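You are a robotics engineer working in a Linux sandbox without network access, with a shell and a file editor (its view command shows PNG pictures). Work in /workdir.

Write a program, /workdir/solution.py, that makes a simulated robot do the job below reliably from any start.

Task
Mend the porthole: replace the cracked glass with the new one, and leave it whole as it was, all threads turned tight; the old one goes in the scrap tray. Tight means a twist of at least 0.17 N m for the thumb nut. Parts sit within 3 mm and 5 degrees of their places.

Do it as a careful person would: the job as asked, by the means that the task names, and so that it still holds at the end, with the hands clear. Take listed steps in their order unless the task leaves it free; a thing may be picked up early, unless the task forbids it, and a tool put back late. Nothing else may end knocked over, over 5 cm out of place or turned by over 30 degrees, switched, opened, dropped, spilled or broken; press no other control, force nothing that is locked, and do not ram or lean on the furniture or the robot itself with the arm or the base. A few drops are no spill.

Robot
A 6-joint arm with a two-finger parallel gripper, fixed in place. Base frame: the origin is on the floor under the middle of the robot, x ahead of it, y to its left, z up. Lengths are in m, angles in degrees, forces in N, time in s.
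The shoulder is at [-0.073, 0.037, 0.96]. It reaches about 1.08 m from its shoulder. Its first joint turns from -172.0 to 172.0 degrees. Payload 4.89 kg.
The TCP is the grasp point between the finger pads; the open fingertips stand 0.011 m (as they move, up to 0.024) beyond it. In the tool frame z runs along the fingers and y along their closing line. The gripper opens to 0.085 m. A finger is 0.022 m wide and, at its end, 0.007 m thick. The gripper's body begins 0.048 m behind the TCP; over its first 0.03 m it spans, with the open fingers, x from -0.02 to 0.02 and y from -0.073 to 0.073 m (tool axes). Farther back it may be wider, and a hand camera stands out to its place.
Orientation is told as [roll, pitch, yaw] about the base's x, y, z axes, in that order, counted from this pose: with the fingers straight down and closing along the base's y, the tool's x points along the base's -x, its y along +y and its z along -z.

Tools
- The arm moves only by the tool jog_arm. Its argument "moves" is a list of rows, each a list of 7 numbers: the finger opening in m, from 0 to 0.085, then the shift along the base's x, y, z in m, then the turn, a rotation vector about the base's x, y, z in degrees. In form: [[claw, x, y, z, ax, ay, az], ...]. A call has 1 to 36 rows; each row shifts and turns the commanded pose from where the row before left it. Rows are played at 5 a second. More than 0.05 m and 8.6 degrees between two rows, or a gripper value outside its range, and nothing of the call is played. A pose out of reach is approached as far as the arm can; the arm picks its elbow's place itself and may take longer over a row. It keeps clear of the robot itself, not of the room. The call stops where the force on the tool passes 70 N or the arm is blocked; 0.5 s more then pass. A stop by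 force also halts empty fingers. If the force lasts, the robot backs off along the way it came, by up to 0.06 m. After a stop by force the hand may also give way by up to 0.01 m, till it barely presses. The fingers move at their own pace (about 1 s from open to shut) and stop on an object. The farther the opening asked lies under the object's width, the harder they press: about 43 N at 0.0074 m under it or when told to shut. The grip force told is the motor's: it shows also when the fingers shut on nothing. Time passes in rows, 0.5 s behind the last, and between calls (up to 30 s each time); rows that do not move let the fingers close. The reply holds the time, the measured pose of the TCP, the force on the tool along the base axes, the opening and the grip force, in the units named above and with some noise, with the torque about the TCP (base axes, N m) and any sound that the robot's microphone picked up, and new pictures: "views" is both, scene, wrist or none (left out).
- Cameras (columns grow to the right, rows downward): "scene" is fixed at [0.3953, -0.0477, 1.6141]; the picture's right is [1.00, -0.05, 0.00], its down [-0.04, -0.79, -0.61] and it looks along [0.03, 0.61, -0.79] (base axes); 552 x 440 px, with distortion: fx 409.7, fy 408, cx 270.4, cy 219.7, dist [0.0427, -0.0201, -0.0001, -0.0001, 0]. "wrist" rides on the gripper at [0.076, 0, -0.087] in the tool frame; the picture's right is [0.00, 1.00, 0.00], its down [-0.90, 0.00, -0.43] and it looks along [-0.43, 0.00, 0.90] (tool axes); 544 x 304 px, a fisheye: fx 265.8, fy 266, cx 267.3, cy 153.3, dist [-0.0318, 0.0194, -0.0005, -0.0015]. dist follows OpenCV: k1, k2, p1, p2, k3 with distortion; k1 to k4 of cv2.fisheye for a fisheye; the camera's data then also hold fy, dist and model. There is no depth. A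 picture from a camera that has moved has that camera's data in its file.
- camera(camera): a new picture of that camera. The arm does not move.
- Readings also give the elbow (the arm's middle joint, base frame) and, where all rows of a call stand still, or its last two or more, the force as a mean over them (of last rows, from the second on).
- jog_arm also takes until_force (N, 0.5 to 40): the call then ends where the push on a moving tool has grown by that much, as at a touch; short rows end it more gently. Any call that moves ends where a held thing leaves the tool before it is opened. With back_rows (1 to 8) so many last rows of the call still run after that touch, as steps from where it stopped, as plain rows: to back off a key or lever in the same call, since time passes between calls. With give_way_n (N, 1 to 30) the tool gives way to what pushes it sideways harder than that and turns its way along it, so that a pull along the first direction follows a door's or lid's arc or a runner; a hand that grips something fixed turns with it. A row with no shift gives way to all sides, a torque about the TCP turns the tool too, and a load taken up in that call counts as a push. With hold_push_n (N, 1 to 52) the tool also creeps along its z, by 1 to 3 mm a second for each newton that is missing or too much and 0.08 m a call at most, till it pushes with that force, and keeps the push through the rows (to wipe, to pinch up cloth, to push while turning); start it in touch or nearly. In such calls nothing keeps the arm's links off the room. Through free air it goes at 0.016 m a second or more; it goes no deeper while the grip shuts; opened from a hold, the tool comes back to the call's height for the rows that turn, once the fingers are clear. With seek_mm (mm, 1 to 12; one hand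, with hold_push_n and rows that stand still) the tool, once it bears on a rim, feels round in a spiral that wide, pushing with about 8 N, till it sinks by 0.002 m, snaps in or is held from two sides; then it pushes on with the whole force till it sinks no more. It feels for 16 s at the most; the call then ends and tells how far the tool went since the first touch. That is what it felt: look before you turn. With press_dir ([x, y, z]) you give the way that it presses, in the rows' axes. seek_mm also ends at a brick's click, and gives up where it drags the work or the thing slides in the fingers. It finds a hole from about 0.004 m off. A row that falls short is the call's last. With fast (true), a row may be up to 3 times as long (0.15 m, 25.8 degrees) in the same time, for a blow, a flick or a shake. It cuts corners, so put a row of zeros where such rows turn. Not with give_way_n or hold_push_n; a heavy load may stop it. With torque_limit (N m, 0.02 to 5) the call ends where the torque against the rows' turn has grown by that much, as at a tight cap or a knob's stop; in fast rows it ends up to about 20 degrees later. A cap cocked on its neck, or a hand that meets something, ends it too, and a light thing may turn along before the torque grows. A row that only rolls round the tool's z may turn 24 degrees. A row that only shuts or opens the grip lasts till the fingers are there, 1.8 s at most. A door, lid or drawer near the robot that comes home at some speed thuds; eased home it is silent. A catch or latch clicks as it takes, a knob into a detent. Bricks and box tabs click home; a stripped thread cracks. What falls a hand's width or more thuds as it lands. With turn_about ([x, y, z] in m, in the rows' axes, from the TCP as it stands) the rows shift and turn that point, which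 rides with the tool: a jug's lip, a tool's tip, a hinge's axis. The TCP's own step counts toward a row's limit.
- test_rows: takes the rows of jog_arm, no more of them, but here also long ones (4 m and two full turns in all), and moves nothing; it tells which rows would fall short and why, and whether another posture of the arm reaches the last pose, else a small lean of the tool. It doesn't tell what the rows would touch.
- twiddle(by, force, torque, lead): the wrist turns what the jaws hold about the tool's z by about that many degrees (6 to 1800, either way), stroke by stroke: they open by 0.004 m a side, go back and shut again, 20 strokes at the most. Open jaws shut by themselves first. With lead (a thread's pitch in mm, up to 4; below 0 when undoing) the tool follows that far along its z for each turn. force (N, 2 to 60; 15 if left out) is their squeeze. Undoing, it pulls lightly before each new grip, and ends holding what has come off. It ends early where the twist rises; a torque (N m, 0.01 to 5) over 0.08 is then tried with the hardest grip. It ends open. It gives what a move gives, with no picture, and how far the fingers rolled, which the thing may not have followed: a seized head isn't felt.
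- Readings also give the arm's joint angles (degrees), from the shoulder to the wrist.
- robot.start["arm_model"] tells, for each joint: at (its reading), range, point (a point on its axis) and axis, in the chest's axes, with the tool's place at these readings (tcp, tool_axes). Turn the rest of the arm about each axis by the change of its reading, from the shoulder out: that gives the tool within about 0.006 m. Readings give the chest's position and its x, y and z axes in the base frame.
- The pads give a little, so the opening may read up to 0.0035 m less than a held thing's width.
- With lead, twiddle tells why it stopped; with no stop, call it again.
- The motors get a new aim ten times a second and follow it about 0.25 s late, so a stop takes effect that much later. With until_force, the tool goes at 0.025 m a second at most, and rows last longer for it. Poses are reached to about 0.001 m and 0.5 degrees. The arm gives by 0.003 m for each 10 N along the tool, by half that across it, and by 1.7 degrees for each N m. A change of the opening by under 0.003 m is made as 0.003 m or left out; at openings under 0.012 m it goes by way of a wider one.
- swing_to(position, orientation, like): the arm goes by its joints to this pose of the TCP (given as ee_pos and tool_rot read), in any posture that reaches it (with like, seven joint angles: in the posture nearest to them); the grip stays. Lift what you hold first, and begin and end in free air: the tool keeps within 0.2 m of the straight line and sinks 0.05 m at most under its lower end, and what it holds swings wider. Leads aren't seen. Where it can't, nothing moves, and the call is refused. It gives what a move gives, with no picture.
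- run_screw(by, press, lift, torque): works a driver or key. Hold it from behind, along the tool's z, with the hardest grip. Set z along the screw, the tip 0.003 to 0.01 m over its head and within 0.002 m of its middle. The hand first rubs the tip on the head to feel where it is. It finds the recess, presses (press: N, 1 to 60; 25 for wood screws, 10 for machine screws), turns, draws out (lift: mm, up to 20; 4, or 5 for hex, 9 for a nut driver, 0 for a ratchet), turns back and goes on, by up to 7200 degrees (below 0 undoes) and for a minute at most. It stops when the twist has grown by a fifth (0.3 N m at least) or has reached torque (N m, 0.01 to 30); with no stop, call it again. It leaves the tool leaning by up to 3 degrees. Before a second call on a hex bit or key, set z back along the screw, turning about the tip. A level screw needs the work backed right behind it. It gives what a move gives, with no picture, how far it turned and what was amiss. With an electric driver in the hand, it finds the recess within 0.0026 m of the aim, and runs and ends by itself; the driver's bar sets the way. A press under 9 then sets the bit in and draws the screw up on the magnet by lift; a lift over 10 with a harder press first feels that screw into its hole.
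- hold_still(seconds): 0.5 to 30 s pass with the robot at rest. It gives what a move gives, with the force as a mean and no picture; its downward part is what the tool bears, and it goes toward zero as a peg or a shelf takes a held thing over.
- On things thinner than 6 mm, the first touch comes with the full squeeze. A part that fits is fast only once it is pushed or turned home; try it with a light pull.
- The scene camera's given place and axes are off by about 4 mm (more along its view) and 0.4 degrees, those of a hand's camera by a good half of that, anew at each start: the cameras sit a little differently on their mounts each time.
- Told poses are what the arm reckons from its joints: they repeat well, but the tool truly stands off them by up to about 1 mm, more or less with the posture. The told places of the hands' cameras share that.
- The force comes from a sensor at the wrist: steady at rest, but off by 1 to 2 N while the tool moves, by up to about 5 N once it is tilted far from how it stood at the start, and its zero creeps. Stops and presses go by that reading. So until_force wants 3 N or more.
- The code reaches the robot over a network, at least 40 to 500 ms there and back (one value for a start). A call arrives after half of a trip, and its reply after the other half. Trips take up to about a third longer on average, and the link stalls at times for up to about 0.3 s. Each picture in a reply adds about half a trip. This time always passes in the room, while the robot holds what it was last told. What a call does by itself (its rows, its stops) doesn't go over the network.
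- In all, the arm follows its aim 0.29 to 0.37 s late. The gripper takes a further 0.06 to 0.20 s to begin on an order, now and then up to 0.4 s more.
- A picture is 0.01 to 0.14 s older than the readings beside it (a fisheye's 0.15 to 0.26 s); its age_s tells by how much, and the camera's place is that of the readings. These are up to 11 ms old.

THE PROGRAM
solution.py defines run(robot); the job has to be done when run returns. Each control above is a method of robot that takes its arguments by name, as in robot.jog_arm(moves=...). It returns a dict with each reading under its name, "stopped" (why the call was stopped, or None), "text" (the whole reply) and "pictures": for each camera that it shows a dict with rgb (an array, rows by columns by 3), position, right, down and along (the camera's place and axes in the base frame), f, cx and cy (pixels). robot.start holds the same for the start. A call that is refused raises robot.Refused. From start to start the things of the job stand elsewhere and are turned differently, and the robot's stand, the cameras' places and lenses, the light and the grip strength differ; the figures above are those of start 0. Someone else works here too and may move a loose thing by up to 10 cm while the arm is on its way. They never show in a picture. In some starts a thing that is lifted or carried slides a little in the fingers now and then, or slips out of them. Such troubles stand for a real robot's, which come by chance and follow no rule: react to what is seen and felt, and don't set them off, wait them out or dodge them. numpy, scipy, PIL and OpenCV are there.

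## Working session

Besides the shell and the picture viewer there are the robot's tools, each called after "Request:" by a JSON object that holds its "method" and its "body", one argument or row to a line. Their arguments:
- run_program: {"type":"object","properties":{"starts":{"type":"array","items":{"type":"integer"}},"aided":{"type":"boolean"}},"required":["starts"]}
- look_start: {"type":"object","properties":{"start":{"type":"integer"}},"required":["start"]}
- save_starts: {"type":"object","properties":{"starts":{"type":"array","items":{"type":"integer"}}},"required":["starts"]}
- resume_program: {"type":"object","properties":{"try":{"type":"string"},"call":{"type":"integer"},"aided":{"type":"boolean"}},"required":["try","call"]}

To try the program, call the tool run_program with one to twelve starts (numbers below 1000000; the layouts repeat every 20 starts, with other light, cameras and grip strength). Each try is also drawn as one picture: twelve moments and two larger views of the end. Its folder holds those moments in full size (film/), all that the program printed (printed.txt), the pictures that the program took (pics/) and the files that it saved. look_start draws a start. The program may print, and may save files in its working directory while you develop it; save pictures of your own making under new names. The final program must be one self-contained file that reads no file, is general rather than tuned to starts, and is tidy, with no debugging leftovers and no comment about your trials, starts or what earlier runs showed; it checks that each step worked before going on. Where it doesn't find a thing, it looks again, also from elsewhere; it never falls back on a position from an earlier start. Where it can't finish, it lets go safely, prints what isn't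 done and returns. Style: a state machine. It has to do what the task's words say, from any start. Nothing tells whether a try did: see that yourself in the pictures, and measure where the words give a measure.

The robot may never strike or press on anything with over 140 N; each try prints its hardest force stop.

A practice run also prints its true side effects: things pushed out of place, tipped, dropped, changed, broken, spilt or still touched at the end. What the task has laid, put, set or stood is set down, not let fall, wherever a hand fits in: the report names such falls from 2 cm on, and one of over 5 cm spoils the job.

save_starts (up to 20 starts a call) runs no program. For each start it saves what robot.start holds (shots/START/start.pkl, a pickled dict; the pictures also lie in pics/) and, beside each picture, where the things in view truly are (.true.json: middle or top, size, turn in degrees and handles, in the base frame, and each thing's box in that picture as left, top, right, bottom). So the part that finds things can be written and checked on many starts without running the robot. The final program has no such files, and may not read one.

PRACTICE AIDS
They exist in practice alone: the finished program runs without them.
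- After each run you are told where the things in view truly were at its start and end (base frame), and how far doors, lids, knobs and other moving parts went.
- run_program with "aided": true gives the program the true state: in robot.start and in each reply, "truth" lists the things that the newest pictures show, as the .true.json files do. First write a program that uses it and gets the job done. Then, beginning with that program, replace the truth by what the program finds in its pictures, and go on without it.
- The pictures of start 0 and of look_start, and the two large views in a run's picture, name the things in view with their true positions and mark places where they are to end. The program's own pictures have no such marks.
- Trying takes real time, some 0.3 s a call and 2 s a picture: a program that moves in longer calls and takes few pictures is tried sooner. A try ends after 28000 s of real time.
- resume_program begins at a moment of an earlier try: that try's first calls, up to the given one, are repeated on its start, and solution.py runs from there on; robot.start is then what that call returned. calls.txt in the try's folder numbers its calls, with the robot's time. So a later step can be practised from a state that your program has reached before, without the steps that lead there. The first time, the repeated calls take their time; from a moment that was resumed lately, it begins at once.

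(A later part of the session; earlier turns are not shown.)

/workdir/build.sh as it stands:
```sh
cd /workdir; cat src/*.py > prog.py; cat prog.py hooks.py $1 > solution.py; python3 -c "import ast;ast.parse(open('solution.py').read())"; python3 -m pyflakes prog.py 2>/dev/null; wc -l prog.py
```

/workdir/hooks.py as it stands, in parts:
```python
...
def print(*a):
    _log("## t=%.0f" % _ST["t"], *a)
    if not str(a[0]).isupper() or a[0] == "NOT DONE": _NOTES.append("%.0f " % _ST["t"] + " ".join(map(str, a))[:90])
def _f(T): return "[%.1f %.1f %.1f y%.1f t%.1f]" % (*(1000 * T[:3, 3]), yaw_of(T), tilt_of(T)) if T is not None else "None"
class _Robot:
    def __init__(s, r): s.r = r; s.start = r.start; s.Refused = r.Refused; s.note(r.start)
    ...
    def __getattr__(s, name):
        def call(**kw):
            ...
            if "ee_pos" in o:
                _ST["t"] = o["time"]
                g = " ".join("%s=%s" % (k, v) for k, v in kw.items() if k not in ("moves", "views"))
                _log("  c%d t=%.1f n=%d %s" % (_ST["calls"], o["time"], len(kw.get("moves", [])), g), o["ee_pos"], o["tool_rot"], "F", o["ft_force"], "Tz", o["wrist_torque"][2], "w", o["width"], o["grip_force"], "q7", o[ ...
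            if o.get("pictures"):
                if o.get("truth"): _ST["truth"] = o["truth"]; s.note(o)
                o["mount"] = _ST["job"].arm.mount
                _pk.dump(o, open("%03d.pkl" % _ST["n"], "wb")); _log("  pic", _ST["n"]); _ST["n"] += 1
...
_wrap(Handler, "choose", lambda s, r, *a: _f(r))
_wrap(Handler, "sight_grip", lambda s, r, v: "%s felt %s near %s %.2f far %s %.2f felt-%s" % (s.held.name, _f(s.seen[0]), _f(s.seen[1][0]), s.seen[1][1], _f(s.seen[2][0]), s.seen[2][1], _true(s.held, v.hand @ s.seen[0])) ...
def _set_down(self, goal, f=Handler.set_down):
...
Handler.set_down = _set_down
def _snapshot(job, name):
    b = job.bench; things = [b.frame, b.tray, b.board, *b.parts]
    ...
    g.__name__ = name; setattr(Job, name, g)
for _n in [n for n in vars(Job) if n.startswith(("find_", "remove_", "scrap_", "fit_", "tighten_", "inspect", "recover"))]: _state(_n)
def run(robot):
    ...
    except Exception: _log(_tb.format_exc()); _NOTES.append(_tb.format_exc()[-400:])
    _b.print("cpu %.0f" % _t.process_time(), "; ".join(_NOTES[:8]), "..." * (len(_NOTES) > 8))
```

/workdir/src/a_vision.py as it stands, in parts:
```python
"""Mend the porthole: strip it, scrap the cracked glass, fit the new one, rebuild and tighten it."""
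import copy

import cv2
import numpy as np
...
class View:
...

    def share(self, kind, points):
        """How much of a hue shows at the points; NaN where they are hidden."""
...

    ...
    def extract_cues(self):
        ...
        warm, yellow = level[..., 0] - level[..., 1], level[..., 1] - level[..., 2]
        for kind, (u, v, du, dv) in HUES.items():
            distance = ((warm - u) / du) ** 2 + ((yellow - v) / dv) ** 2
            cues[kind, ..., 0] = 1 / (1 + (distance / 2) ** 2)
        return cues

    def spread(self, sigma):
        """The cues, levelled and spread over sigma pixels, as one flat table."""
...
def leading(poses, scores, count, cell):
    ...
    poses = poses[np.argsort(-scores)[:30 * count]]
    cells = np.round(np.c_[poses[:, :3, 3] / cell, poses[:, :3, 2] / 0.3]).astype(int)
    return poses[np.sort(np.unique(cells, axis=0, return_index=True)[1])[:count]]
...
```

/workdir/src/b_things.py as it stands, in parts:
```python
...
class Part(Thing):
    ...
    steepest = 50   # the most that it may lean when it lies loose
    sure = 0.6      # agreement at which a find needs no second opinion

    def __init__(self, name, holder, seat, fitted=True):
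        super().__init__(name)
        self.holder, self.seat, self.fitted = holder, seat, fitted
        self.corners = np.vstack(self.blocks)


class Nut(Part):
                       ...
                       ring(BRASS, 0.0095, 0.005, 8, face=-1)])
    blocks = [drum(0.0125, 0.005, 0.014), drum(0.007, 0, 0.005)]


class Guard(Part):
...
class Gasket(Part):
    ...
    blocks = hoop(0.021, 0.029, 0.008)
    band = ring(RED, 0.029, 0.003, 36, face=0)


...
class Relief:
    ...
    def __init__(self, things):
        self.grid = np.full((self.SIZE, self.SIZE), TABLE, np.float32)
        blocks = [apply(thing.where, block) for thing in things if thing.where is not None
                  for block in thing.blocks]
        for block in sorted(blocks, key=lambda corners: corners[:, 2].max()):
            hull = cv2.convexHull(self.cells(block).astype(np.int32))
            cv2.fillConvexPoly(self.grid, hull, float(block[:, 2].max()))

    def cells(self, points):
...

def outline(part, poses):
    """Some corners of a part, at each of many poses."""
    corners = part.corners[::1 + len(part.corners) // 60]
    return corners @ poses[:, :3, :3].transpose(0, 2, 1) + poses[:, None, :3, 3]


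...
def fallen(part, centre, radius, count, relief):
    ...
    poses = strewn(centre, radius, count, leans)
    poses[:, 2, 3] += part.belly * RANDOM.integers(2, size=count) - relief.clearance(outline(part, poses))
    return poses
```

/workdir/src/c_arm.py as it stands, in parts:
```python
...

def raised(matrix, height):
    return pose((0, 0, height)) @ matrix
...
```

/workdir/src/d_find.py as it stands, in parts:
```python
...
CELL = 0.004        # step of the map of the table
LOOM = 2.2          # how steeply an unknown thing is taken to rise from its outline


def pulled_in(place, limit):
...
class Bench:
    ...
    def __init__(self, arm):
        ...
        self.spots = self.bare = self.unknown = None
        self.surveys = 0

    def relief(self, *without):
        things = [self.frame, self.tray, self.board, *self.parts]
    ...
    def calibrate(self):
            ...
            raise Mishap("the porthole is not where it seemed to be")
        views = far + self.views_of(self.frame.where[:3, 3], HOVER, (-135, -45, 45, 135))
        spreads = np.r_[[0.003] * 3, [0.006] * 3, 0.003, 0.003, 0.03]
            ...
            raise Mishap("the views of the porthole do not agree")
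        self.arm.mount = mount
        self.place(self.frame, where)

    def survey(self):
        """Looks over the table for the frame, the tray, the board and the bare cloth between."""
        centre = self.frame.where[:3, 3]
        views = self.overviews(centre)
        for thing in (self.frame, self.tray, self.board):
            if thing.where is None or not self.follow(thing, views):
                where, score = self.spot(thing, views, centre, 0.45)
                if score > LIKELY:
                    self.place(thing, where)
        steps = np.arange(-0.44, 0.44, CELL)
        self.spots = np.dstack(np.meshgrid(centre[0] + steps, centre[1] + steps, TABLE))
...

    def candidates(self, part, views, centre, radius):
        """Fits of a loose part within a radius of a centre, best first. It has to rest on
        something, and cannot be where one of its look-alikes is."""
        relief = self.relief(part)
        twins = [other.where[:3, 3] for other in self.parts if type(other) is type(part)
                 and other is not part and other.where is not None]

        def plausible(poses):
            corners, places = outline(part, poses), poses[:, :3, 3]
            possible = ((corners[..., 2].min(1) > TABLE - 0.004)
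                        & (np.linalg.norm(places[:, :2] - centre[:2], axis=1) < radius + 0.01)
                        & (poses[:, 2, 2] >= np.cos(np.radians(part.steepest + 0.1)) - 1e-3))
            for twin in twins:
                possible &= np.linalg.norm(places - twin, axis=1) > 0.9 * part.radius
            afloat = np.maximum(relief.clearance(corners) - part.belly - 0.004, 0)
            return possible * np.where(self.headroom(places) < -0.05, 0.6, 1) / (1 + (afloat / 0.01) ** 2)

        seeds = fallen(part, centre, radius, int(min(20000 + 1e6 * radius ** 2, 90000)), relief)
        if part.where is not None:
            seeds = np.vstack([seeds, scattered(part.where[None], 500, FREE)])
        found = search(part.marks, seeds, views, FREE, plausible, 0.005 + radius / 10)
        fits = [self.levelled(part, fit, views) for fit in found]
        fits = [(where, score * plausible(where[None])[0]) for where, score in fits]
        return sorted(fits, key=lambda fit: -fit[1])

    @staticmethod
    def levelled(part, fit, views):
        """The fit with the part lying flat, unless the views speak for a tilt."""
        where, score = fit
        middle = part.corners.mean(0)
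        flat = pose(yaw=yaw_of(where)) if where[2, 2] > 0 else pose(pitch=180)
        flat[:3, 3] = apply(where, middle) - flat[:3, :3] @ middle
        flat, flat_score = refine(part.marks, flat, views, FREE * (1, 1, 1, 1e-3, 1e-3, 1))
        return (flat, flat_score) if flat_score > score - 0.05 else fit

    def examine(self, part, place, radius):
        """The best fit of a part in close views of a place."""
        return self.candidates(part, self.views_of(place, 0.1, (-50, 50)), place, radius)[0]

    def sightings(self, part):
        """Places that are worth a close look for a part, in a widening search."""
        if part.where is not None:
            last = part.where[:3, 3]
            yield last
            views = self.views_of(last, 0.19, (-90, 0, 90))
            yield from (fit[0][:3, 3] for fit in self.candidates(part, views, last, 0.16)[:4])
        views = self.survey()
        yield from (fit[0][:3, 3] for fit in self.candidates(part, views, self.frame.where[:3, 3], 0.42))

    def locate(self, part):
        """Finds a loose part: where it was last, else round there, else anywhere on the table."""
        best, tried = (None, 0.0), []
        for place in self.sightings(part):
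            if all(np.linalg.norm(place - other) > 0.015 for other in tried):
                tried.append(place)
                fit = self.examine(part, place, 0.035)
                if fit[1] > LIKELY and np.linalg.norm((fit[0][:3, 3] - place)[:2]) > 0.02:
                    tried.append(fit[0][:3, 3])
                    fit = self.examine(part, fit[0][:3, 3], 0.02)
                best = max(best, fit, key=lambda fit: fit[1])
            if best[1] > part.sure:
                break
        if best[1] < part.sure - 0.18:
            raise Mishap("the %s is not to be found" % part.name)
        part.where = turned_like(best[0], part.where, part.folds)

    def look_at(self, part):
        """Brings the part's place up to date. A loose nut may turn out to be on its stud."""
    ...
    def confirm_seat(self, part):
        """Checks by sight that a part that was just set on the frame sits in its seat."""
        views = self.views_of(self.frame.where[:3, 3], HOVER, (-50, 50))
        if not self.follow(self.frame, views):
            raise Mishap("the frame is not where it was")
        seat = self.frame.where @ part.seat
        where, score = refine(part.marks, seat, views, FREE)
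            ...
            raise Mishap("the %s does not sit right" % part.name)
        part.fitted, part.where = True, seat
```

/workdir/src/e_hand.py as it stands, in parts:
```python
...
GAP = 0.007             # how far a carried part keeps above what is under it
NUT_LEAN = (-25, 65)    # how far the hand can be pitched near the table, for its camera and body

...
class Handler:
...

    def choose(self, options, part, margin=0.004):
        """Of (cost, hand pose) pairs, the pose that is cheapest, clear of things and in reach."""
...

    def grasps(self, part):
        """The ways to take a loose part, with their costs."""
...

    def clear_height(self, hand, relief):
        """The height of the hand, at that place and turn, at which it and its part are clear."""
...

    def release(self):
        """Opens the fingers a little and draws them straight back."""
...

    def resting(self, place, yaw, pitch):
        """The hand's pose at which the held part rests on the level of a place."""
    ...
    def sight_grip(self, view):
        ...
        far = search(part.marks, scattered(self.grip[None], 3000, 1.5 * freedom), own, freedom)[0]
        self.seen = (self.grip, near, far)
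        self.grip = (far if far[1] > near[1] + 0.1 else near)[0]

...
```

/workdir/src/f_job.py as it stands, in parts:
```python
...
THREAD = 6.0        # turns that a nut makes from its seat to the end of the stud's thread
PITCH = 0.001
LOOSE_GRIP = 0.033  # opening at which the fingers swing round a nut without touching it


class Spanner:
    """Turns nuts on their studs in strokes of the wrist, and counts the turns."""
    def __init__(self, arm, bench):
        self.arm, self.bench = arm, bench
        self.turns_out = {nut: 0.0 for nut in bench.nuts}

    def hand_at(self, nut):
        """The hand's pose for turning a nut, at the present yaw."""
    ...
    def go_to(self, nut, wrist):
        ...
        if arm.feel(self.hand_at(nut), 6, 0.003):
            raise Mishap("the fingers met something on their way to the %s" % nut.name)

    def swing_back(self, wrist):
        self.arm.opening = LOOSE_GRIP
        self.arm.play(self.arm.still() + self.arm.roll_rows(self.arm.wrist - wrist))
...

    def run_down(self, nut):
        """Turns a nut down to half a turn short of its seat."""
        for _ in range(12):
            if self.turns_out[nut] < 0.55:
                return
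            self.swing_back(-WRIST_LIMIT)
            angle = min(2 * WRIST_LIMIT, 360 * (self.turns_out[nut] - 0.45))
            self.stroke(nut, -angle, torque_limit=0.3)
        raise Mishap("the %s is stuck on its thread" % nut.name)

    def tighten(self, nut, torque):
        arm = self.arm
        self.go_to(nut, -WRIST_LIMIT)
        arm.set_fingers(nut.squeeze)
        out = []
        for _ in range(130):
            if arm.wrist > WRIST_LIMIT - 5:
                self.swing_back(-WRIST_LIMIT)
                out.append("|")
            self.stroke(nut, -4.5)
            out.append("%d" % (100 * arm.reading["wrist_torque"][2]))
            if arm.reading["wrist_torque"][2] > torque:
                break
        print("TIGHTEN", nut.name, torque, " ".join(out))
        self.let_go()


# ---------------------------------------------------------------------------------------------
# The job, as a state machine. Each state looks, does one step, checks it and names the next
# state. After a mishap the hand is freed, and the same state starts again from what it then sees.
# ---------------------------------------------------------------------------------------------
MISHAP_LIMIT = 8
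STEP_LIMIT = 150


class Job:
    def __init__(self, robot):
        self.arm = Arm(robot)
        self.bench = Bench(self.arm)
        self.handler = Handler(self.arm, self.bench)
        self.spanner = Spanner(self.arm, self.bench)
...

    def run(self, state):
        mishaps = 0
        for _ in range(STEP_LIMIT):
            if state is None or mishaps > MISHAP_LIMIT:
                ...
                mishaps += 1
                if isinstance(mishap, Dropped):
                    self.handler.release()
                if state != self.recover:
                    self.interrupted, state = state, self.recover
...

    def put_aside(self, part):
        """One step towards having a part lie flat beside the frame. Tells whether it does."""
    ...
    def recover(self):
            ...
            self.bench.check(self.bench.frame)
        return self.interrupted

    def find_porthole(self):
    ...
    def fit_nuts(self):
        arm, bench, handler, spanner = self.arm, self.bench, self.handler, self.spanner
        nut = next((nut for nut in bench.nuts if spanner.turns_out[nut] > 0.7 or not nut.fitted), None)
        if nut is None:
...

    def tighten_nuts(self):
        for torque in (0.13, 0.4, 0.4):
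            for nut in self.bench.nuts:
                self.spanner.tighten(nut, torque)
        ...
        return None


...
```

View /workdir/v/a.png

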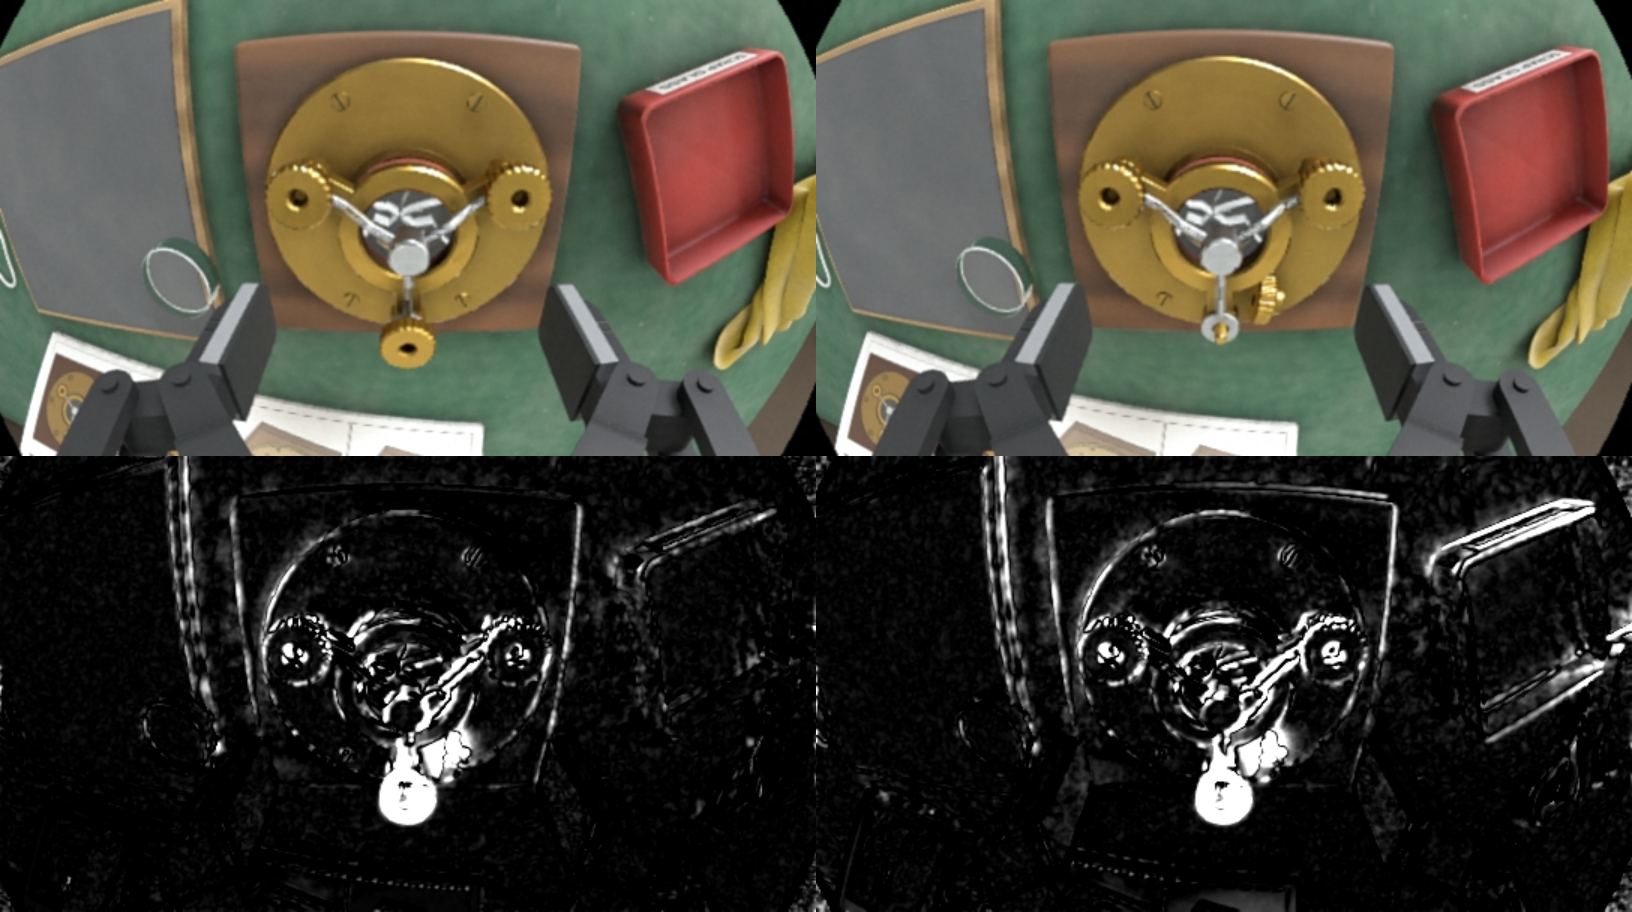

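```bash
cd /workdir; cp -r src src_v15; python3 - <<'E'
import re
def sub(f,a,b,n=1):
    s=open(f).read(); assert s.count(a)>=1,(f,a); open(f,'w').write(s.replace(a,b) if n==0 else s.replace(a,b,n))
A,B,C,D,E,F=['src/'+x for x in('a_vision.py','b_things.py','c_arm.py','d_find.py','e_hand.py','f_job.py')]
sub(A,'import copy\n','import copy\nimport functools\n')
sub(A,'''    def share(self, kind, points):''','''    def against(self, earlier):
        """The same view with only those cues that an earlier view from the same place lacks."""
        now, then = (np.log(blur(view.rgb, 1) + 10) for view in (self, earlier))
        window = cv2.createHanningWindow(self.clear.shape[::-1], cv2.CV_32F) * self.clear
        shift = cv2.phaseCorrelate(blur(then[..., 0], 1), blur(now[..., 0], 1), window ** 2)[0]
        then = sample(then, np.dstack(np.indices(self.clear.shape)[::-1]) - np.clip(shift, -5, 5))
        then += np.median(now - then, axis=(0, 1))
        near = np.ones((4, 4), np.uint8)
        excess = np.maximum(now - cv2.dilate(then, near), cv2.erode(then, near) - now).max(2)
        changed = cv2.dilate(np.clip(blur(excess.clip(0), 1) / 0.05 - 0.4, 0, 1), np.ones((7, 7)))
        view = copy.copy(self)
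        view.cues, view.blurred = self.cues.copy(), {}
        view.cues[:RIDGE + 1] *= changed[..., None]
        return view

    def share(self, kind, points):''')
sub(A,'''        for kind, (u, v, du, dv) in HUES.items():
            distance = ((warm - u) / du) ** 2 + ((yellow - v) / dv) ** 2
            cues[kind, ..., 0] = 1 / (1 + (distance / 2) ** 2)
''','''        for kind, (u, v, du, dv) in HUES.items():
            # Brass that mirrors brass has the same hue, only deeper.
            depth = np.clip(yellow / v, 1, 2) if kind == BRASS else 1
            distance = ((warm / depth - u) / du) ** 2 + ((yellow / depth - v) / dv) ** 2
            cues[kind, ..., 0] = 1 / (1 + (distance / 2) ** 2)
''')
sub(A,"poses[:, :3, 2] / 0.3]","poses[:, :3, 2] / (0.2 + 20 * cell)]")
sub(B,'''    band = ring(RED, 0.029, 0.003, 36, face=0)
''','')
sub(B,'''        blocks = [apply(thing.where, block) for thing in things if thing.where is not None
                  for block in thing.blocks]
        for block in sorted(blocks, key=lambda corners: corners[:, 2].max()):
            hull = cv2.convexHull(self.cells(block).astype(np.int32))
            cv2.fillConvexPoly(self.grid, hull, float(block[:, 2].max()))
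''','''        self.blocks = [apply(thing.where, block) for thing in things if thing.where is not None
                       for block in thing.blocks]
        for block in sorted(self.blocks, key=lambda corners: corners[:, 2].max()):
            hull = cv2.convexHull(self.cells(block).astype(np.int32))
            cv2.fillConvexPoly(self.grid, hull, float(block[:, 2].max()))

    @functools.cached_property
    def solid(self):
        """The space that the things fill, in layers of cubes of two millimetres."""
        solid = np.zeros((50, self.SIZE // 2, self.SIZE // 2), np.uint8)
        for block in self.blocks:
            hull = cv2.convexHull(self.cells(block).astype(np.int32) // 2)
            for layer in solid[self.layers(block).min():self.layers(block).max() + 1]:
                cv2.fillConvexPoly(layer, hull, 1)
        return solid

    @staticmethod
    def layers(points):
        return np.clip((points[..., 2] - TABLE) * 500 - 0.25, 0, 49).astype(int)

    def inside(self, points):
        cells = self.cells(points) // 2
        return self.solid[self.layers(points), cells[..., 1], cells[..., 0]] > 0
''')
sub(B,'''    sure = 0.6      # agreement at which a find needs no second opinion
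''','''    sure = 0.6      # agreement at which a find needs no second opinion
    core = np.zeros((0, 3))     # points well inside it, where nothing else can be
''')
sub(B,'''        self.corners = np.vstack(self.blocks)
''','''        self.corners = np.vstack(self.blocks)
        self.attempts = 0       # how often in a row it could not be taken
''')
sub(B,'''    blocks = [drum(0.0125, 0.005, 0.014), drum(0.007, 0, 0.005)]
''','''    blocks = [drum(0.0125, 0.005, 0.014), drum(0.007, 0, 0.005)]
    core = np.array([polar(0.0075, angle, waist) for angle in range(0, 360, 45)])
''')
sub(B,'''def outline(part, poses):
    """Some corners of a part, at each of many poses."""
    corners = part.corners[::1 + len(part.corners) // 60]
    return corners @ poses[:, :3, :3].transpose(0, 2, 1) + poses[:, None, :3, 3]
''','''def placed(points, poses):
    """Up to sixty of the points, at each of many poses."""
    points = points[::1 + len(points) // 60]
    return points @ poses[:, :3, :3].transpose(0, 2, 1) + poses[:, None, :3, 3]
''')
sub(B,'''    poses[:, 2, 3] += part.belly * RANDOM.integers(2, size=count) - relief.clearance(outline(part, poses))
''','''    poses[:, 2, 3] -= relief.clearance(placed(part.corners, poses))
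    poses[:, 2, 3] += part.belly * RANDOM.integers(2, size=count)
''')
# ---- find
sub(D,'''LOOM = 2.2          # how steeply an unknown thing is taken to rise from its outline
''','''LOOM = 2.2          # how steeply an unknown thing is taken to rise from its outline
ALL_ROUND = (-135, -45, 45, 135)
''')
sub(D,'''        self.surveys = 0
''','''        self.surveys = 0
        self.album = []     # views of the frame with nothing astray on it, and the hand's poses
''')
sub(D,"HOVER, (-135, -45, 45, 135))","HOVER, ALL_ROUND)")
sub(D,'''        self.arm.mount = mount
        self.place(self.frame, where)
''','''        self.arm.mount = mount
        self.place(self.frame, where)
        self.remember(views[1:])

    def remember(self, views):
        self.album = [(view, np.linalg.inv(self.frame.where) @ view.hand) for view in views]

    def changes(self):
        """Views that show only what is new on the frame; brass is hard to make out on brass."""
        self.arm.opening = WIDE
        return [self.arm.look(*self.travel(self.frame.where @ hand)).against(earlier)
                for earlier, hand in self.album]
''')
s=open(D).read()
i,j=s.index('    def candidates('),s.index('    def look_at(')
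s=s[:i]+'''    def candidates(self, part, views, centre, radius):
        """Fits of a loose part within a radius of a centre, best first. It has to rest on
        something, and cannot be where something else is."""
        relief = self.relief(part)
        twins = [other.where[:3, 3] for other in self.parts if type(other) is type(part)
                 and other is not part and other.where is not None]

        def plausible(poses):
            corners, places = placed(part.corners, poses), poses[:, :3, 3]
            possible = ((corners[..., 2].min(1) > TABLE - 0.004)
                        & (np.linalg.norm(places[:, :2] - centre[:2], axis=1) < radius + 0.01)
                        & (poses[:, 2, 2] >= np.cos(np.radians(part.steepest + 0.1)) - 1e-3)
                        & ~relief.inside(placed(part.core, poses)).any(1))
            for twin in twins:
                possible &= np.linalg.norm(places - twin, axis=1) > 0.9 * part.radius
            afloat = np.maximum(relief.clearance(corners) - part.belly - 0.004, 0)
            strange = self.headroom(places) < -0.05
            return possible * np.where(strange, 0.6, 1) / (1 + (afloat / 0.01) ** 2)

        seeds = fallen(part, centre, radius, int(min(20000 + 3e6 * radius ** 2, 90000)), relief)
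        if part.where is not None:
            seeds = np.vstack([seeds, scattered(part.where[None], 500, FREE)])
        found = search(part.marks, seeds, views, FREE, plausible, 0.005 + radius / 10)
        fits = [self.levelled(part, fit, views, relief) for fit in found]
        fits = [(where, score * plausible(where[None])[0]) for where, score in fits]
        return sorted(fits, key=lambda fit: -fit[1])

    @staticmethod
    def levelled(part, fit, views, relief):
        """The fit with the part lying flat, unless the views speak for a tilt. On even ground a
        nut cannot lean just a little."""
        where, score = fit
        middle = part.corners.mean(0)
        flat = pose(yaw=yaw_of(where)) if where[2, 2] > 0 else pose(pitch=180)
        flat[:3, 3] = apply(where, middle) - flat[:3, :3] @ middle
        flat, flat_score = refine(part.marks, flat, views, FREE * (1, 1, 1, 1e-3, 1e-3, 1))
        even = np.ptp(relief.height(apply(flat, part.corners))) < 0.002
        doubt = 0.25 if isinstance(part, Nut) and even and abs(where[2, 2]) > 0.9 else 0.05
        return (flat, flat_score) if flat_score > score - doubt else fit

    def examine(self, part, place):
        """The best fit of a part in close views of a place."""
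        fit = self.candidates(part, self.views_of(place, 0.1, (-50, 50)), place, 0.035)[0]
        found = fit[0][:3, 3]
        if fit[1] > LIKELY and np.linalg.norm((found - place)[:2]) > 0.02:
            fit = self.candidates(part, self.views_of(found, 0.1, (-50, 50)), found, 0.02)[0]
        return fit

    def sightings(self, part):
        """Fits of a loose part in a widening search: where it was last, on the frame, round the
        last place, and anywhere on the table."""
        middle, tried = self.frame.where[:3, 3], []

        def closer_looks(fits):
            for place in (where[:3, 3] for where, _ in fits):
                if all(np.linalg.norm(place - other) > 0.015 for other in tried):
                    tried.append(place)
                    yield self.examine(part, place)

        if part.where is not None:
            last = part.where[:3, 3]
            yield self.examine(part, last)
            if isinstance(part, Nut) and apart(part.where, self.frame.where) < 0.15:
                where, score = self.candidates(part, self.changes(), middle, 0.11)[0]
                yield where, score / 0.6
            views = self.views_of(last, 0.19, (-90, 0, 90))
            yield from closer_looks(self.candidates(part, views, last, 0.16)[:4])
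        yield from closer_looks(self.candidates(part, self.survey(), middle, 0.42))

    def locate(self, part):
        """Searches for a loose part till it is found for sure, or takes the best likely find."""
        where, best = None, 0.0
        for fit in self.sightings(part):
            if fit[1] > best:
                where, best = fit
            if best > part.sure:
                break
        if best < part.sure - 0.18:
            raise Mishap("the %s is not to be found" % part.name)
        part.where = turned_like(where, part.where, part.folds)

'''+s[j:]
open(D,'w').write(s)
sub(D,'''        views = self.views_of(self.frame.where[:3, 3], HOVER, (-50, 50))
        if not self.follow(self.frame, views):
            raise Mishap("the frame is not where it was")
        seat =''','''        views = self.views_of(self.frame.where[:3, 3], HOVER, ALL_ROUND)
        if not self.follow(self.frame, views):
            raise Mishap("the frame is not where it was")
        seat =''')
sub(D,'''        part.fitted, part.where = True, seat
''','''        part.fitted, part.where = True, seat
        self.remember(views)
''')
# ---- hand
s=open(E).read()
i,j=s.index('    def choose('),s.index('    def grasps(')
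s=s[:i]+'''    def choose(self, options, part, margin=0.004, openings=None):
        """Of (cost, hand pose) pairs, the pose that is cheapest, clear of things and in reach.
        Failed attempts at the part bring in an element of chance."""
        relief = self.surroundings(part)
        points = np.vstack([hand_points(gap) for gap in openings or (part.opening, part.width)])
        ranked = []
        for cost, hand in options:
            twist = abs(wrap(yaw_of(hand) - self.arm.heading(hand[:3, 3])))
            filled = apply(hand, points)
            clearance = min(relief.clearance(filled),
                            self.bench.headroom(filled[points[:, 2] > 0.045]).min())
            if twist < (WRIST_LIMIT if tilt_of(hand) < 25 else 125) and clearance > -0.001:
                cost += (twist / 150) ** 2 + 400 * max(0.0, margin - clearance)
                ranked.append((cost + part.attempts * RANDOM.random(), hand))
        for _, hand in sorted(ranked, key=lambda entry: entry[0])[:12]:
            if self.arm.reaches(raised(hand, 0.06), hand):
                return hand
        raise Cramped("the hand finds no room for the %s" % part.name)

'''+s[j:]
i,j=s.index('    @staticmethod\n    def tumbled_grasps'),s.index('    def clear_height(')
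s=s[:i]+'''    @staticmethod
    def tumbled_grasps(nut):
        """The ways to take a nut across its rim. Those are cheapest from which it can be set down
        nearest to upright; the others only serve to bring it into the open."""
        options = []
        for spin in range(0, 360, 15):
            closing = (nut.where @ pose(yaw=spin))[:3, 1]
            if abs(closing[2]) > 0.55:
                continue
            level = pose(apply(nut.where, nut.waist * UP), bearing(closing) - 90, 0,
                         np.degrees(np.arcsin(closing[2])))
            for pitch in (-15, 0, 15, 30, 45, 60):
                for depth in (0.019, 0.0215, 0.024):
                    hand = level @ pose(pitch=pitch) @ pose(depth * UP)
                    grip = np.linalg.inv(hand) @ nut.where
                    back, rest = righting_pitch(grip)
                    left = abs(wrap(lean_of(grip) + back)) - rest
                    options.append((rest / 20 + (tilt_of(hand) + abs(back)) / 100
                                    + abs(left) / 20 + 60 * depth, hand))
        return options

    def take(self, part):
        """Closes the fingers on a part that has just been looked at, and lifts it."""
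        arm = self.arm
        try:
            if part.attempts % 3 == 2 and not part.fitted:
                raise Cramped("the %s cannot be taken where it lies" % part.name)
            hand = part.where @ pose(part.grip) if part.fitted else self.choose(
                self.grasps(part), part, 0.002 if isinstance(part, Nut) else 0.004)
        except Cramped:
            self.drag(part)
            raise
        finally:
            part.attempts += 1
        arm.opening, part.fitted = part.opening, False
        arm.move(*self.bench.travel(hand @ pose(0.028 * UP)))
        if arm.feel(hand, 6, 0.003) and np.linalg.norm((hand - arm.hand)[:3, 3]) > 0.002:
            raise Mishap("the fingers met something on their way to the %s" % part.name)
        grip = np.linalg.inv(arm.hand) @ part.where
        grip[1, 3] -= apply(grip, part.waist * UP)[1]
        arm.set_fingers(part.squeeze)
        if not -0.0045 < arm.width - part.width < 0.002:
            raise Mishap("the fingers did not close on the %s" % part.name)
        self.held, self.grip = part, grip
        self.lift()
        part.attempts = 0

    def drag(self, part):
        """Draws a part towards the open, with the shut fingertips pressing lightly on its top."""
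        arm, relief = self.arm, self.surroundings(part)
        corners = apply(part.where, part.corners)
        top = corners[corners[:, 2] > corners[:, 2].max() - 0.002].mean(0)

        def crowding(way):
            ahead = corners + np.linspace(0.2, 1, 5)[:, None, None] * polar(DRAG, way)
            heights = relief.height(ahead)
            return np.maximum(heights - ahead[..., 2], 0).mean() + 0.1 * heights.mean()

        way = min(RANDOM.uniform(0, 360, 12), key=crowding)
        options = [(100 * shift, pose(top + polar(shift, way, finger_reach(0)), yaw))
                   for shift in (0, 0.004, 0.008) for yaw in range(0, 360, 20)]
        hand = self.choose(options, part, 0.002, (0.0,))
        arm.opening = 0.0
        arm.move(*self.bench.travel(raised(hand, 0.012)))
        if arm.feel(raised(hand, -0.006), 4, 0.001):
            arm.feel(pose(polar(DRAG, way)) @ arm.aim, 7, 0.003)
        arm.move(raised(arm.aim, 0.02))

'''+s[j:]
open(E,'w').write(s)
sub(E,'''NUT_LEAN = (-25, 65) ''','''DRAG = 0.025            # how far a part is drawn when the fingers have no room round it
NUT_LEAN = (-25, 65) ''')
sub(E,'''        self.seen = (self.grip, near, far)
        self.grip = (far if far[1] > near[1] + 0.1 else near)[0]''','''        self.grip = (far if far[1] > near[1] + 0.18 else near)[0]''')
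sub(C,'''def raised(''','''class Cramped(Mishap):
    """There is no room for the hand."""


def raised(''')
# ---- job
s=open(F).read()
i,j=s.index('    def run_down('),s.index('\n\n# ----',s.index('    def run_down('))
s=s[:i]+'''    def run_down(self, nut):
        """Turns a nut down to a little short of its seat."""
        for _ in range(12):
            if self.is_down(nut):
                return
            self.swing_back(-WRIST_LIMIT)
            angle = min(2 * WRIST_LIMIT, 360 * (self.turns_out[nut] - SHORT))
            self.stroke(nut, -angle, torque_limit=0.3)
        raise Mishap("the %s is stuck on its thread" % nut.name)

    def is_down(self, nut):
        return self.turns_out[nut] < SHORT + 0.03

    def strain(self, nut, angle, limit):
        """Turns a nut by an angle in small steps, or till it resists with the limit. Tells the
        greatest twist that was felt."""
        way, most = np.sign(angle), 0.0
        for _ in range(int(abs(angle) / 5)):
            self.stroke(nut, 5 * way)
            most = max(most, -way * (self.arm.reading["wrist_torque"][2] - self.idle))
            if most > limit:
                break
        return most

    def tighten(self, nut, angle):
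        """Turns a nut on by up to that angle. Tells whether it is then firm."""
        self.go_to(nut, 0)
        twist = self.strain(nut, -angle, FIRM)
        self.let_go()
        return twist > FIRM - 0.04

    def loosen(self, nut, angle):
        self.go_to(nut, 0)
        self.stroke(nut, angle)
        self.let_go()

    def holds(self, nut):
        """Tries whether it takes the asked twist to start a nut back, and then makes it firm."""
        self.go_to(nut, 0)
        back = self.strain(nut, 20, TIGHT + 0.02)
        forth = self.strain(nut, -60, FIRM)
        self.let_go()
        return back > TIGHT and forth > FIRM - 0.04
'''+s[j:]
s=s.replace('''PITCH = 0.001
''','''PITCH = 0.001
SHORT = 0.36        # turns short of their seats from which the nuts are tightened by rounds
TIGHT = 0.17        # twist that the task asks for, in N m
FIRM = 0.30         # twist up to which the nuts are turned
''').replace('''        self.turns_out = {nut: 0.0 for nut in bench.nuts}
''','''        self.turns_out = {nut: 0.0 for nut in bench.nuts}
        self.idle = 0.0     # what the wrist reads as twist while the fingers touch nothing
''').replace('''            raise Mishap("the fingers met something on their way to the %s" % nut.name)

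    def swing_back''','''            raise Mishap("the fingers met something on their way to the %s" % nut.name)
        self.idle += (arm.reading["wrist_torque"][2] - self.idle) / 2

    def swing_back''')
s=s.replace("if spanner.turns_out[nut] > 0.7 or not nut.fitted), None)","if not (nut.fitted and spanner.is_down(nut))), None)")
i,j=s.index('    def tighten_nuts('),s.index('\n\ndef run(')
s=s[:i]+'''    def tighten_nuts(self):
        """Goes round and round the nuts, so that the parts under them are not drawn askew."""
        for _ in range(15):
            if all([self.spanner.tighten(nut, 35) for nut in self.bench.nuts]):
                break
            self.bench.check(self.bench.frame)
        return self.test_nuts

    def test_nuts(self):
        """A nut that is only wedged gets room when the others are eased."""
        sound = [nut for nut in self.bench.nuts if self.spanner.holds(nut)]
        if len(sound) == len(self.bench.nuts):
            return None
        self.bench.check(self.bench.frame)
        for nut in sound or self.bench.nuts:
            self.spanner.loosen(nut, 70)
        print("test nuts: %d of the nuts are tight" % len(sound))
        return self.tighten_nuts
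'''+s[j:]
i,j=s.index('MISHAP_LIMIT = 8'),s.index('    def put_aside(')
s=s[:i]+'''MISHAP_LIMIT = 30
STEP_LIMIT = 150
STEPS = ("find porthole", "find new glass", "find tray", "remove nuts", "remove guard",
         "remove bezel", "remove gasket", "scrap old glass", "fit new glass", "fit gasket",
         "fit bezel", "fit guard", "fit nuts", "tighten nuts", "test nuts")


def title(state):
    return state.__name__.replace("_", " ")


class Job:
    def __init__(self, robot):
        self.arm = Arm(robot)
        self.bench = Bench(self.arm)
        self.handler = Handler(self.arm, self.bench)
        self.spanner = Spanner(self.arm, self.bench)
        self.mishaps = (Mishap, robot.Refused)
        self.to_remove = list(self.bench.nuts)
        self.pending = None     # the last state that was entered, other than recover

    def run(self, state):
        mishaps = 0
        for _ in range(STEP_LIMIT):
            if state != self.recover:
                self.pending = state
            if state is None or mishaps > MISHAP_LIMIT:
                break
            try:
                state = state()
            except self.mishaps as mishap:
                print("%s: %s" % (title(state), mishap))
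                mishaps += 1
                state = self.recover
        self.finish()

    def finish(self):
        if self.pending is None:
            print("Done: the porthole has its new glass and is tight; the old glass is in the tray.")
        else:
            print("Not done: " + ", ".join(STEPS[STEPS.index(title(self.pending)):]))
        try:
            self.free_hand()
            self.arm.move(raised(self.arm.aim, max(0.0, TABLE + 0.2 - self.arm.aim[2, 3])))
        except self.mishaps as mishap:
            print("The hand is not clear: %s" % mishap)

    def free_hand(self):
        """Ends with the fingers empty and drawn back; a part in them is set down first."""
        handler = self.handler
        if handler.held is not None:
            try:
                handler.check_held()
                handler.lift()
                handler.park()
                return
            except Dropped:
                pass
            except Mishap:
                if handler.held is not None:
                    self.arm.feel(raised(self.arm.aim, -0.1), 4)
        handler.release()

'''+s[j:]
s=s.replace("        return self.interrupted\n","        return self.pending\n")
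open(F,'w').write(s)
E
grep -n "Dropped" src/*.py
```

```text
src/c_arm.py:15:class Dropped(Mishap):
src/c_arm.py:116:                raise Dropped("the held part slipped out of the fingers")
src/e_hand.py:169:            raise Dropped("the %s is no longer between the fingers" % self.held.name)
src/f_job.py:185:            except Dropped:
```

```bash
cd /workdir; cat > ed.py <<'E'
def sub(f,a,b,n=1):
    s=open(f).read(); assert s.count(a)>=1,(f,a); open(f,'w').write(s.replace(a,b) if n==0 else s.replace(a,b,n))
def between_(f,a,b,new):
    s=open(f).read(); i=s.index(a); j=s.index(b,i+1); open(f,'w').write(s[:i]+new+s[j:])
A,B,C,D,E,F=['src/'+x for x in('a_vision.py','b_things.py','c_arm.py','d_find.py','e_hand.py','f_job.py')]
E
python3 - <<'E'
from ed import *
sub(F,'''MISHAP_LIMIT = 30
STEP_LIMIT = 150
''','''TIME_LIMIT = 5000
STEP_LIMIT = 200
''')
sub(F,'''        mishaps = 0
        for _ in range(STEP_LIMIT):''','''        for _ in range(STEP_LIMIT):''')
sub(F,"if state is None or mishaps > MISHAP_LIMIT:",'if state is None or self.arm.reading["time"] > TIME_LIMIT:')
sub(F,'''                mishaps += 1
''','''                if isinstance(mishap, Dropped):
                    self.handler.part_with()
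''')
sub(F,'''                handler.check_held()
                handler.lift()''','''                handler.lift()''')
sub(F,'''            except Dropped:
                pass
''','''            except Dropped:
                handler.part_with()
''')
between_(E,'    def release(','    def resting(','''    def part_with(self):
        """Notes that the held part is out of the hand, somewhere near where it was held."""
        if self.held is not None:
            self.held.where = self.arm.hand @ self.grip
        self.held = None

    def release(self):
        """Opens the fingers a little and draws them straight back."""
        arm = self.arm
        opening = min(WIDE, arm.width + 0.012) if self.held is None else self.held.opening
        self.part_with()
        arm.set_fingers(opening)
        arm.move(arm.aim @ pose(0.035 * UP), step=0.015)

''')
H='hooks.py'
between_(H,'_wrap(Handler, "sight_grip"','def _snapshot','''def _sight(self, view, f=Handler.sight_grip):
    a = self.grip; f(self, view)
    _log("SIGHT_GRIP", self.held.name, _f(a), _true(self.held, view.hand @ a), "->", _f(self.grip), _true(self.held, view.hand @ self.grip))
Handler.sight_grip = _sight
_wrap(Handler, "drag", lambda s, r, p: p.name)
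_wrap(Bench, "changes", lambda s, r: "")
def _strain(self, nut, angle, limit, f=Spanner.strain):
    _ST["tz"] = []; r = f(self, nut, angle, limit)
    _log("STRAIN", nut.name, angle, "idle %.2f most %.2f:" % (self.idle, r), *_ST["tz"]); return r
Spanner.strain = _strain
TIME_LIMIT = 2600
''')
sub(H,'''_ST["t"] = o["time"]
''','''_ST["t"] = o["time"]; _ST.setdefault("tz", []).append(round(100 * o["wrist_torque"][2]))
''')
sub(H,'"tighten_", "inspect",','"tighten_", "test_",')
sub(H,'''    if not str(a[0]).isupper() or a[0] == "NOT DONE": _NOTES.append("%.0f " % _ST["t"] + " ".join(map(str, a))[:90])''','''    _NOTES.append("%.0f " % _ST["t"] + " ".join(map(str, a))[:60])''')
sub(H,'''"; ".join(_NOTES[:8]), "..." * (len(_NOTES) > 8))''','''len(_NOTES), "notes;", _NOTES[-1])''')
sub(H,'''s.note(o)
                o["mount"]''','''s.note(o); _ST["nuts"]()
                o["mount"]''')
sub(H,'''class _Robot:''','''def _nuts():
    b = _ST["job"].bench
    if _ST["job"].pending is None or _ST["job"].pending.__name__ not in ("tighten_nuts", "test_nuts"): return
    ts = [min([t for t in _ST["truth"] if t["name"] == "thumb nut"], key=lambda t: np.linalg.norm(np.array(t["centre"]) - n.where[:3, 3])) for n in b.nuts]
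    _log("NUTS", ["%d z%.0f" % (t["yaw"], 1000 * t["centre"][2]) for t in ts], [round(1000 * t["centre"][2]) for t in _ST["truth"] if t["name"] in ("porthole guard", "porthole gasket")], [round(360 * x) for x in _ST["job"].spanner.turns_out.values()])
_ST["nuts"] = _nuts
_CENTRES = np.array([[0.502, 0.466], [0.531, 0.366], [0.573, 0.47], [0.708, 0.563], [0.678, 0.577], [0.473, 0.475], [0.567, 0.465], [0.481, 0.461], [0.722, 0.415], [0.623, 0.471], [0.708, 0.461], [0.533, 0.475], [0.641, 0.427], [0.465, 0.461], [0.626, 0.568], [0.637, 0.472], [0.592, 0.374], [0.616, 0.567], [0.681, 0.416], [0.511, 0.456]])
def _layout(): return int(np.linalg.norm(_CENTRES - _ST["job"].bench.frame.where[:2, 3], axis=1).argmin())
class _Robot:''')
open('x_drop.py','w').write('''
import os as _os
_RNG = np.random.default_rng(int.from_bytes(_os.urandom(4), "little"))
_DROPS = {}
def _carry(self, goal, f=Handler.carry):
    job = _ST["job"]; part = self.held; key = (part.name, job.pending.__name__[:3])
    chance = _CHANCE(part)
    if _DROPS.get(key, 0) >= _MOST or _RNG.random() > chance: return f(self, goal)
    arm = self.arm; play = arm.play
    def cut(rows, **k):
        arm.play = play
        n = int(_RNG.integers(0, len(rows))); _DROPS[key] = _DROPS.get(key, 0) + 1
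        for r in rows[n:]: r[0] = min(WIDE, part.width + 0.008)
        arm.opening = min(WIDE, part.width + 0.008)
        play(rows[:n + 2], **k); _log("DROP", part.name, n, len(rows), _f(arm.hand @ self.grip))
        raise Dropped("let fall on purpose")
    arm.play = cut
    try: f(self, goal)
    finally: arm.play = play
Handler.carry = _carry
def _final(self, f=Job.finish):
    self.pending, p = self.test_nuts, self.pending
    try: self.free_hand(); self.bench.check(self.bench.frame)
    except Exception: pass
    self.pending = p; f(self)
Job.finish = _final
''')
open('x_a.py','w').write(open('x_drop.py').read()+'''
_MOST = 2
def _CHANCE(part): return 0.0 if _layout() in (0, 1, 2, 3, 4, 5) else 0.55
def _tn(self, f=Job.tighten_nuts):
    if _layout() in (4, 5) and not _ST.get("led"):
        _ST["led"] = True; nut = self.bench.nuts[0]
        self.spanner.loosen(self.bench.nuts[1], 60 if _layout() == 4 else 150)
    return f(self)
_tn.__name__ = "tighten_nuts"; Job.tighten_nuts = _tn
''')
E
bash build.sh x_a.py; cat > t9.py <<'E'
from dev import *
class FakeArm: pass
b=Bench(FakeArm()); d='runs/015_start234/'
V=lambda *p:[load(d+'%03d.pkl'%i) for i in p]
b.place(b.frame,pose((0.6256,0.5676,0.74),0.5)); b.nuts[0].fitted=False; n=b.nuts[0]; n.where=pose((0.625,0.568,0.82))
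f=lambda r:' | '.join('%s t%.0f %.2f'%(np.round(1000*apply(w,(0,0,.007))).astype(int),tilt_of(w),s) for w,s in r[:3])
for ps in((29,30),(32,33),(34,35,36)):
    t=time.time(); print(ps,f(b.candidates(n,V(*ps),np.array([.64,.575,.78]),0.06)),'%.1f'%(time.time()-t))
a,c=V(27,28); ch=c.against(a); t=time.time()
print('change',f(b.candidates(n,[ch],b.frame.where[:3,3],0.11)),time.time()-t)
g=lambda v:cv2.cvtColor(cv2.resize(np.clip(np.linalg.norm(v.cues[EDGE],axis=2)*100,0,255).astype(np.uint8),None,fx=1.3,fy=1.3),cv2.COLOR_GRAY2BGR)
h=lambda v:cv2.cvtColor(cv2.resize((v.cues[BRASS,...,0]*255).astype(np.uint8),None,fx=1.3,fy=1.3),cv2.COLOR_GRAY2BGR)
mont([g(ch),h(V(30)[0])],2)
E
python3 t9.py
```

```text
1726 prog.pyTraceback (most recent call last):
  File "/workdir/t9.py", line 1, in <module>
    from dev import *
  File "/workdir/dev.py", line 3, in <module>
    for f in sorted(glob.glob('/workdir/src/*.py')): exec(compile(open(f).read(),f,'exec'))
                                                     ~~~~^^^^^^^^^^^^^^^^^^^^^^^^^^^^^^^^^^
  File "/workdir/src/b_things.py", line 90, in <module>
    class Nut(Part):
    ...<8 lines>...
        core = np.array([polar(0.0075, angle, waist) for angle in range(0, 360, 45)])
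  File "/workdir/src/b_things.py", line 99, in Nut
    core = np.array([polar(0.0075, angle, waist) for angle in range(0, 360, 45)])
                                          ^^^^^
NameError: name 'waist' is not defined. Did you mean: 'cast'?
```

View /workdir/v/a.png

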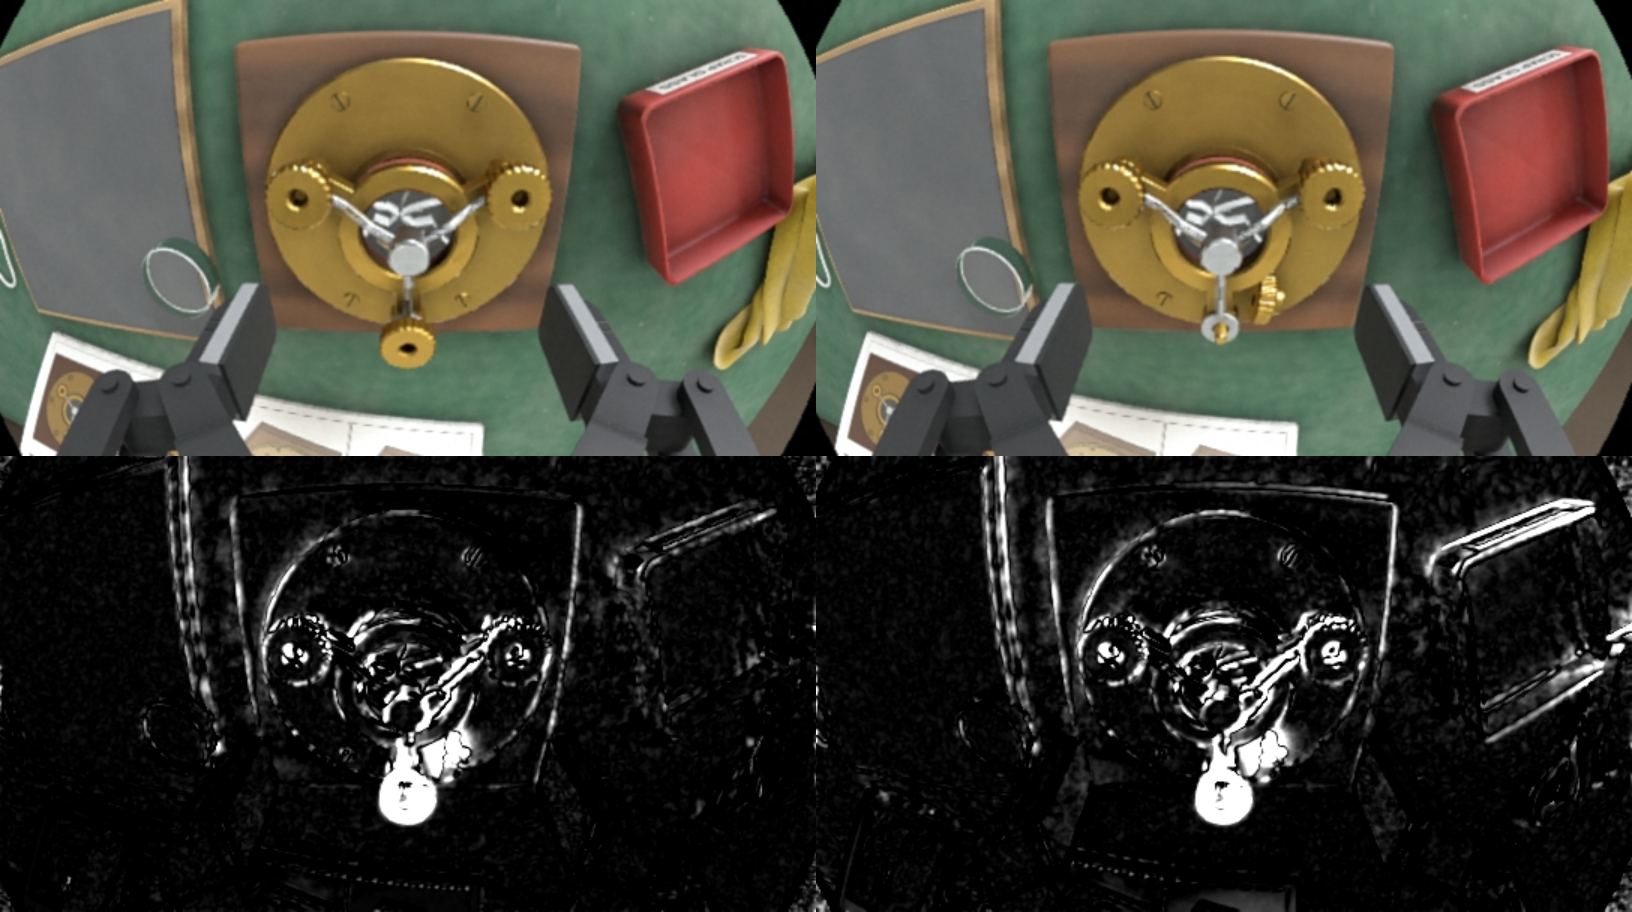

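```bash
cd /workdir; python3 - <<'E'
from ed import *
sub(B,"core = np.array([polar(0.0075, angle, waist) for angle in range(0, 360, 45)])","core = ring(BRASS, 0.0075, waist, 8)[:, :3]")
E
bash build.sh x_a.py; python3 t9.py
```

```text
1726 prog.py
(29, 30) [640 585 807] t103 0.44 | [643 582 805] t101 0.43 | [638 587 809] t104 0.40 1.8
(32, 33) [637 582 804] t78 0.42 | [638 586 807] t95 0.31 | [635 580 811] t82 0.31 1.6
(34, 35, 36) [603 569 807] t96 0.39 | [638 585 809] t90 0.34 | [601 609 806] t0 0.00 2.3
change [604 562 806] t117 0.62 | [600 560 804] t62 0.55 | [636 582 808] t106 0.41 1.5024592876434326
```

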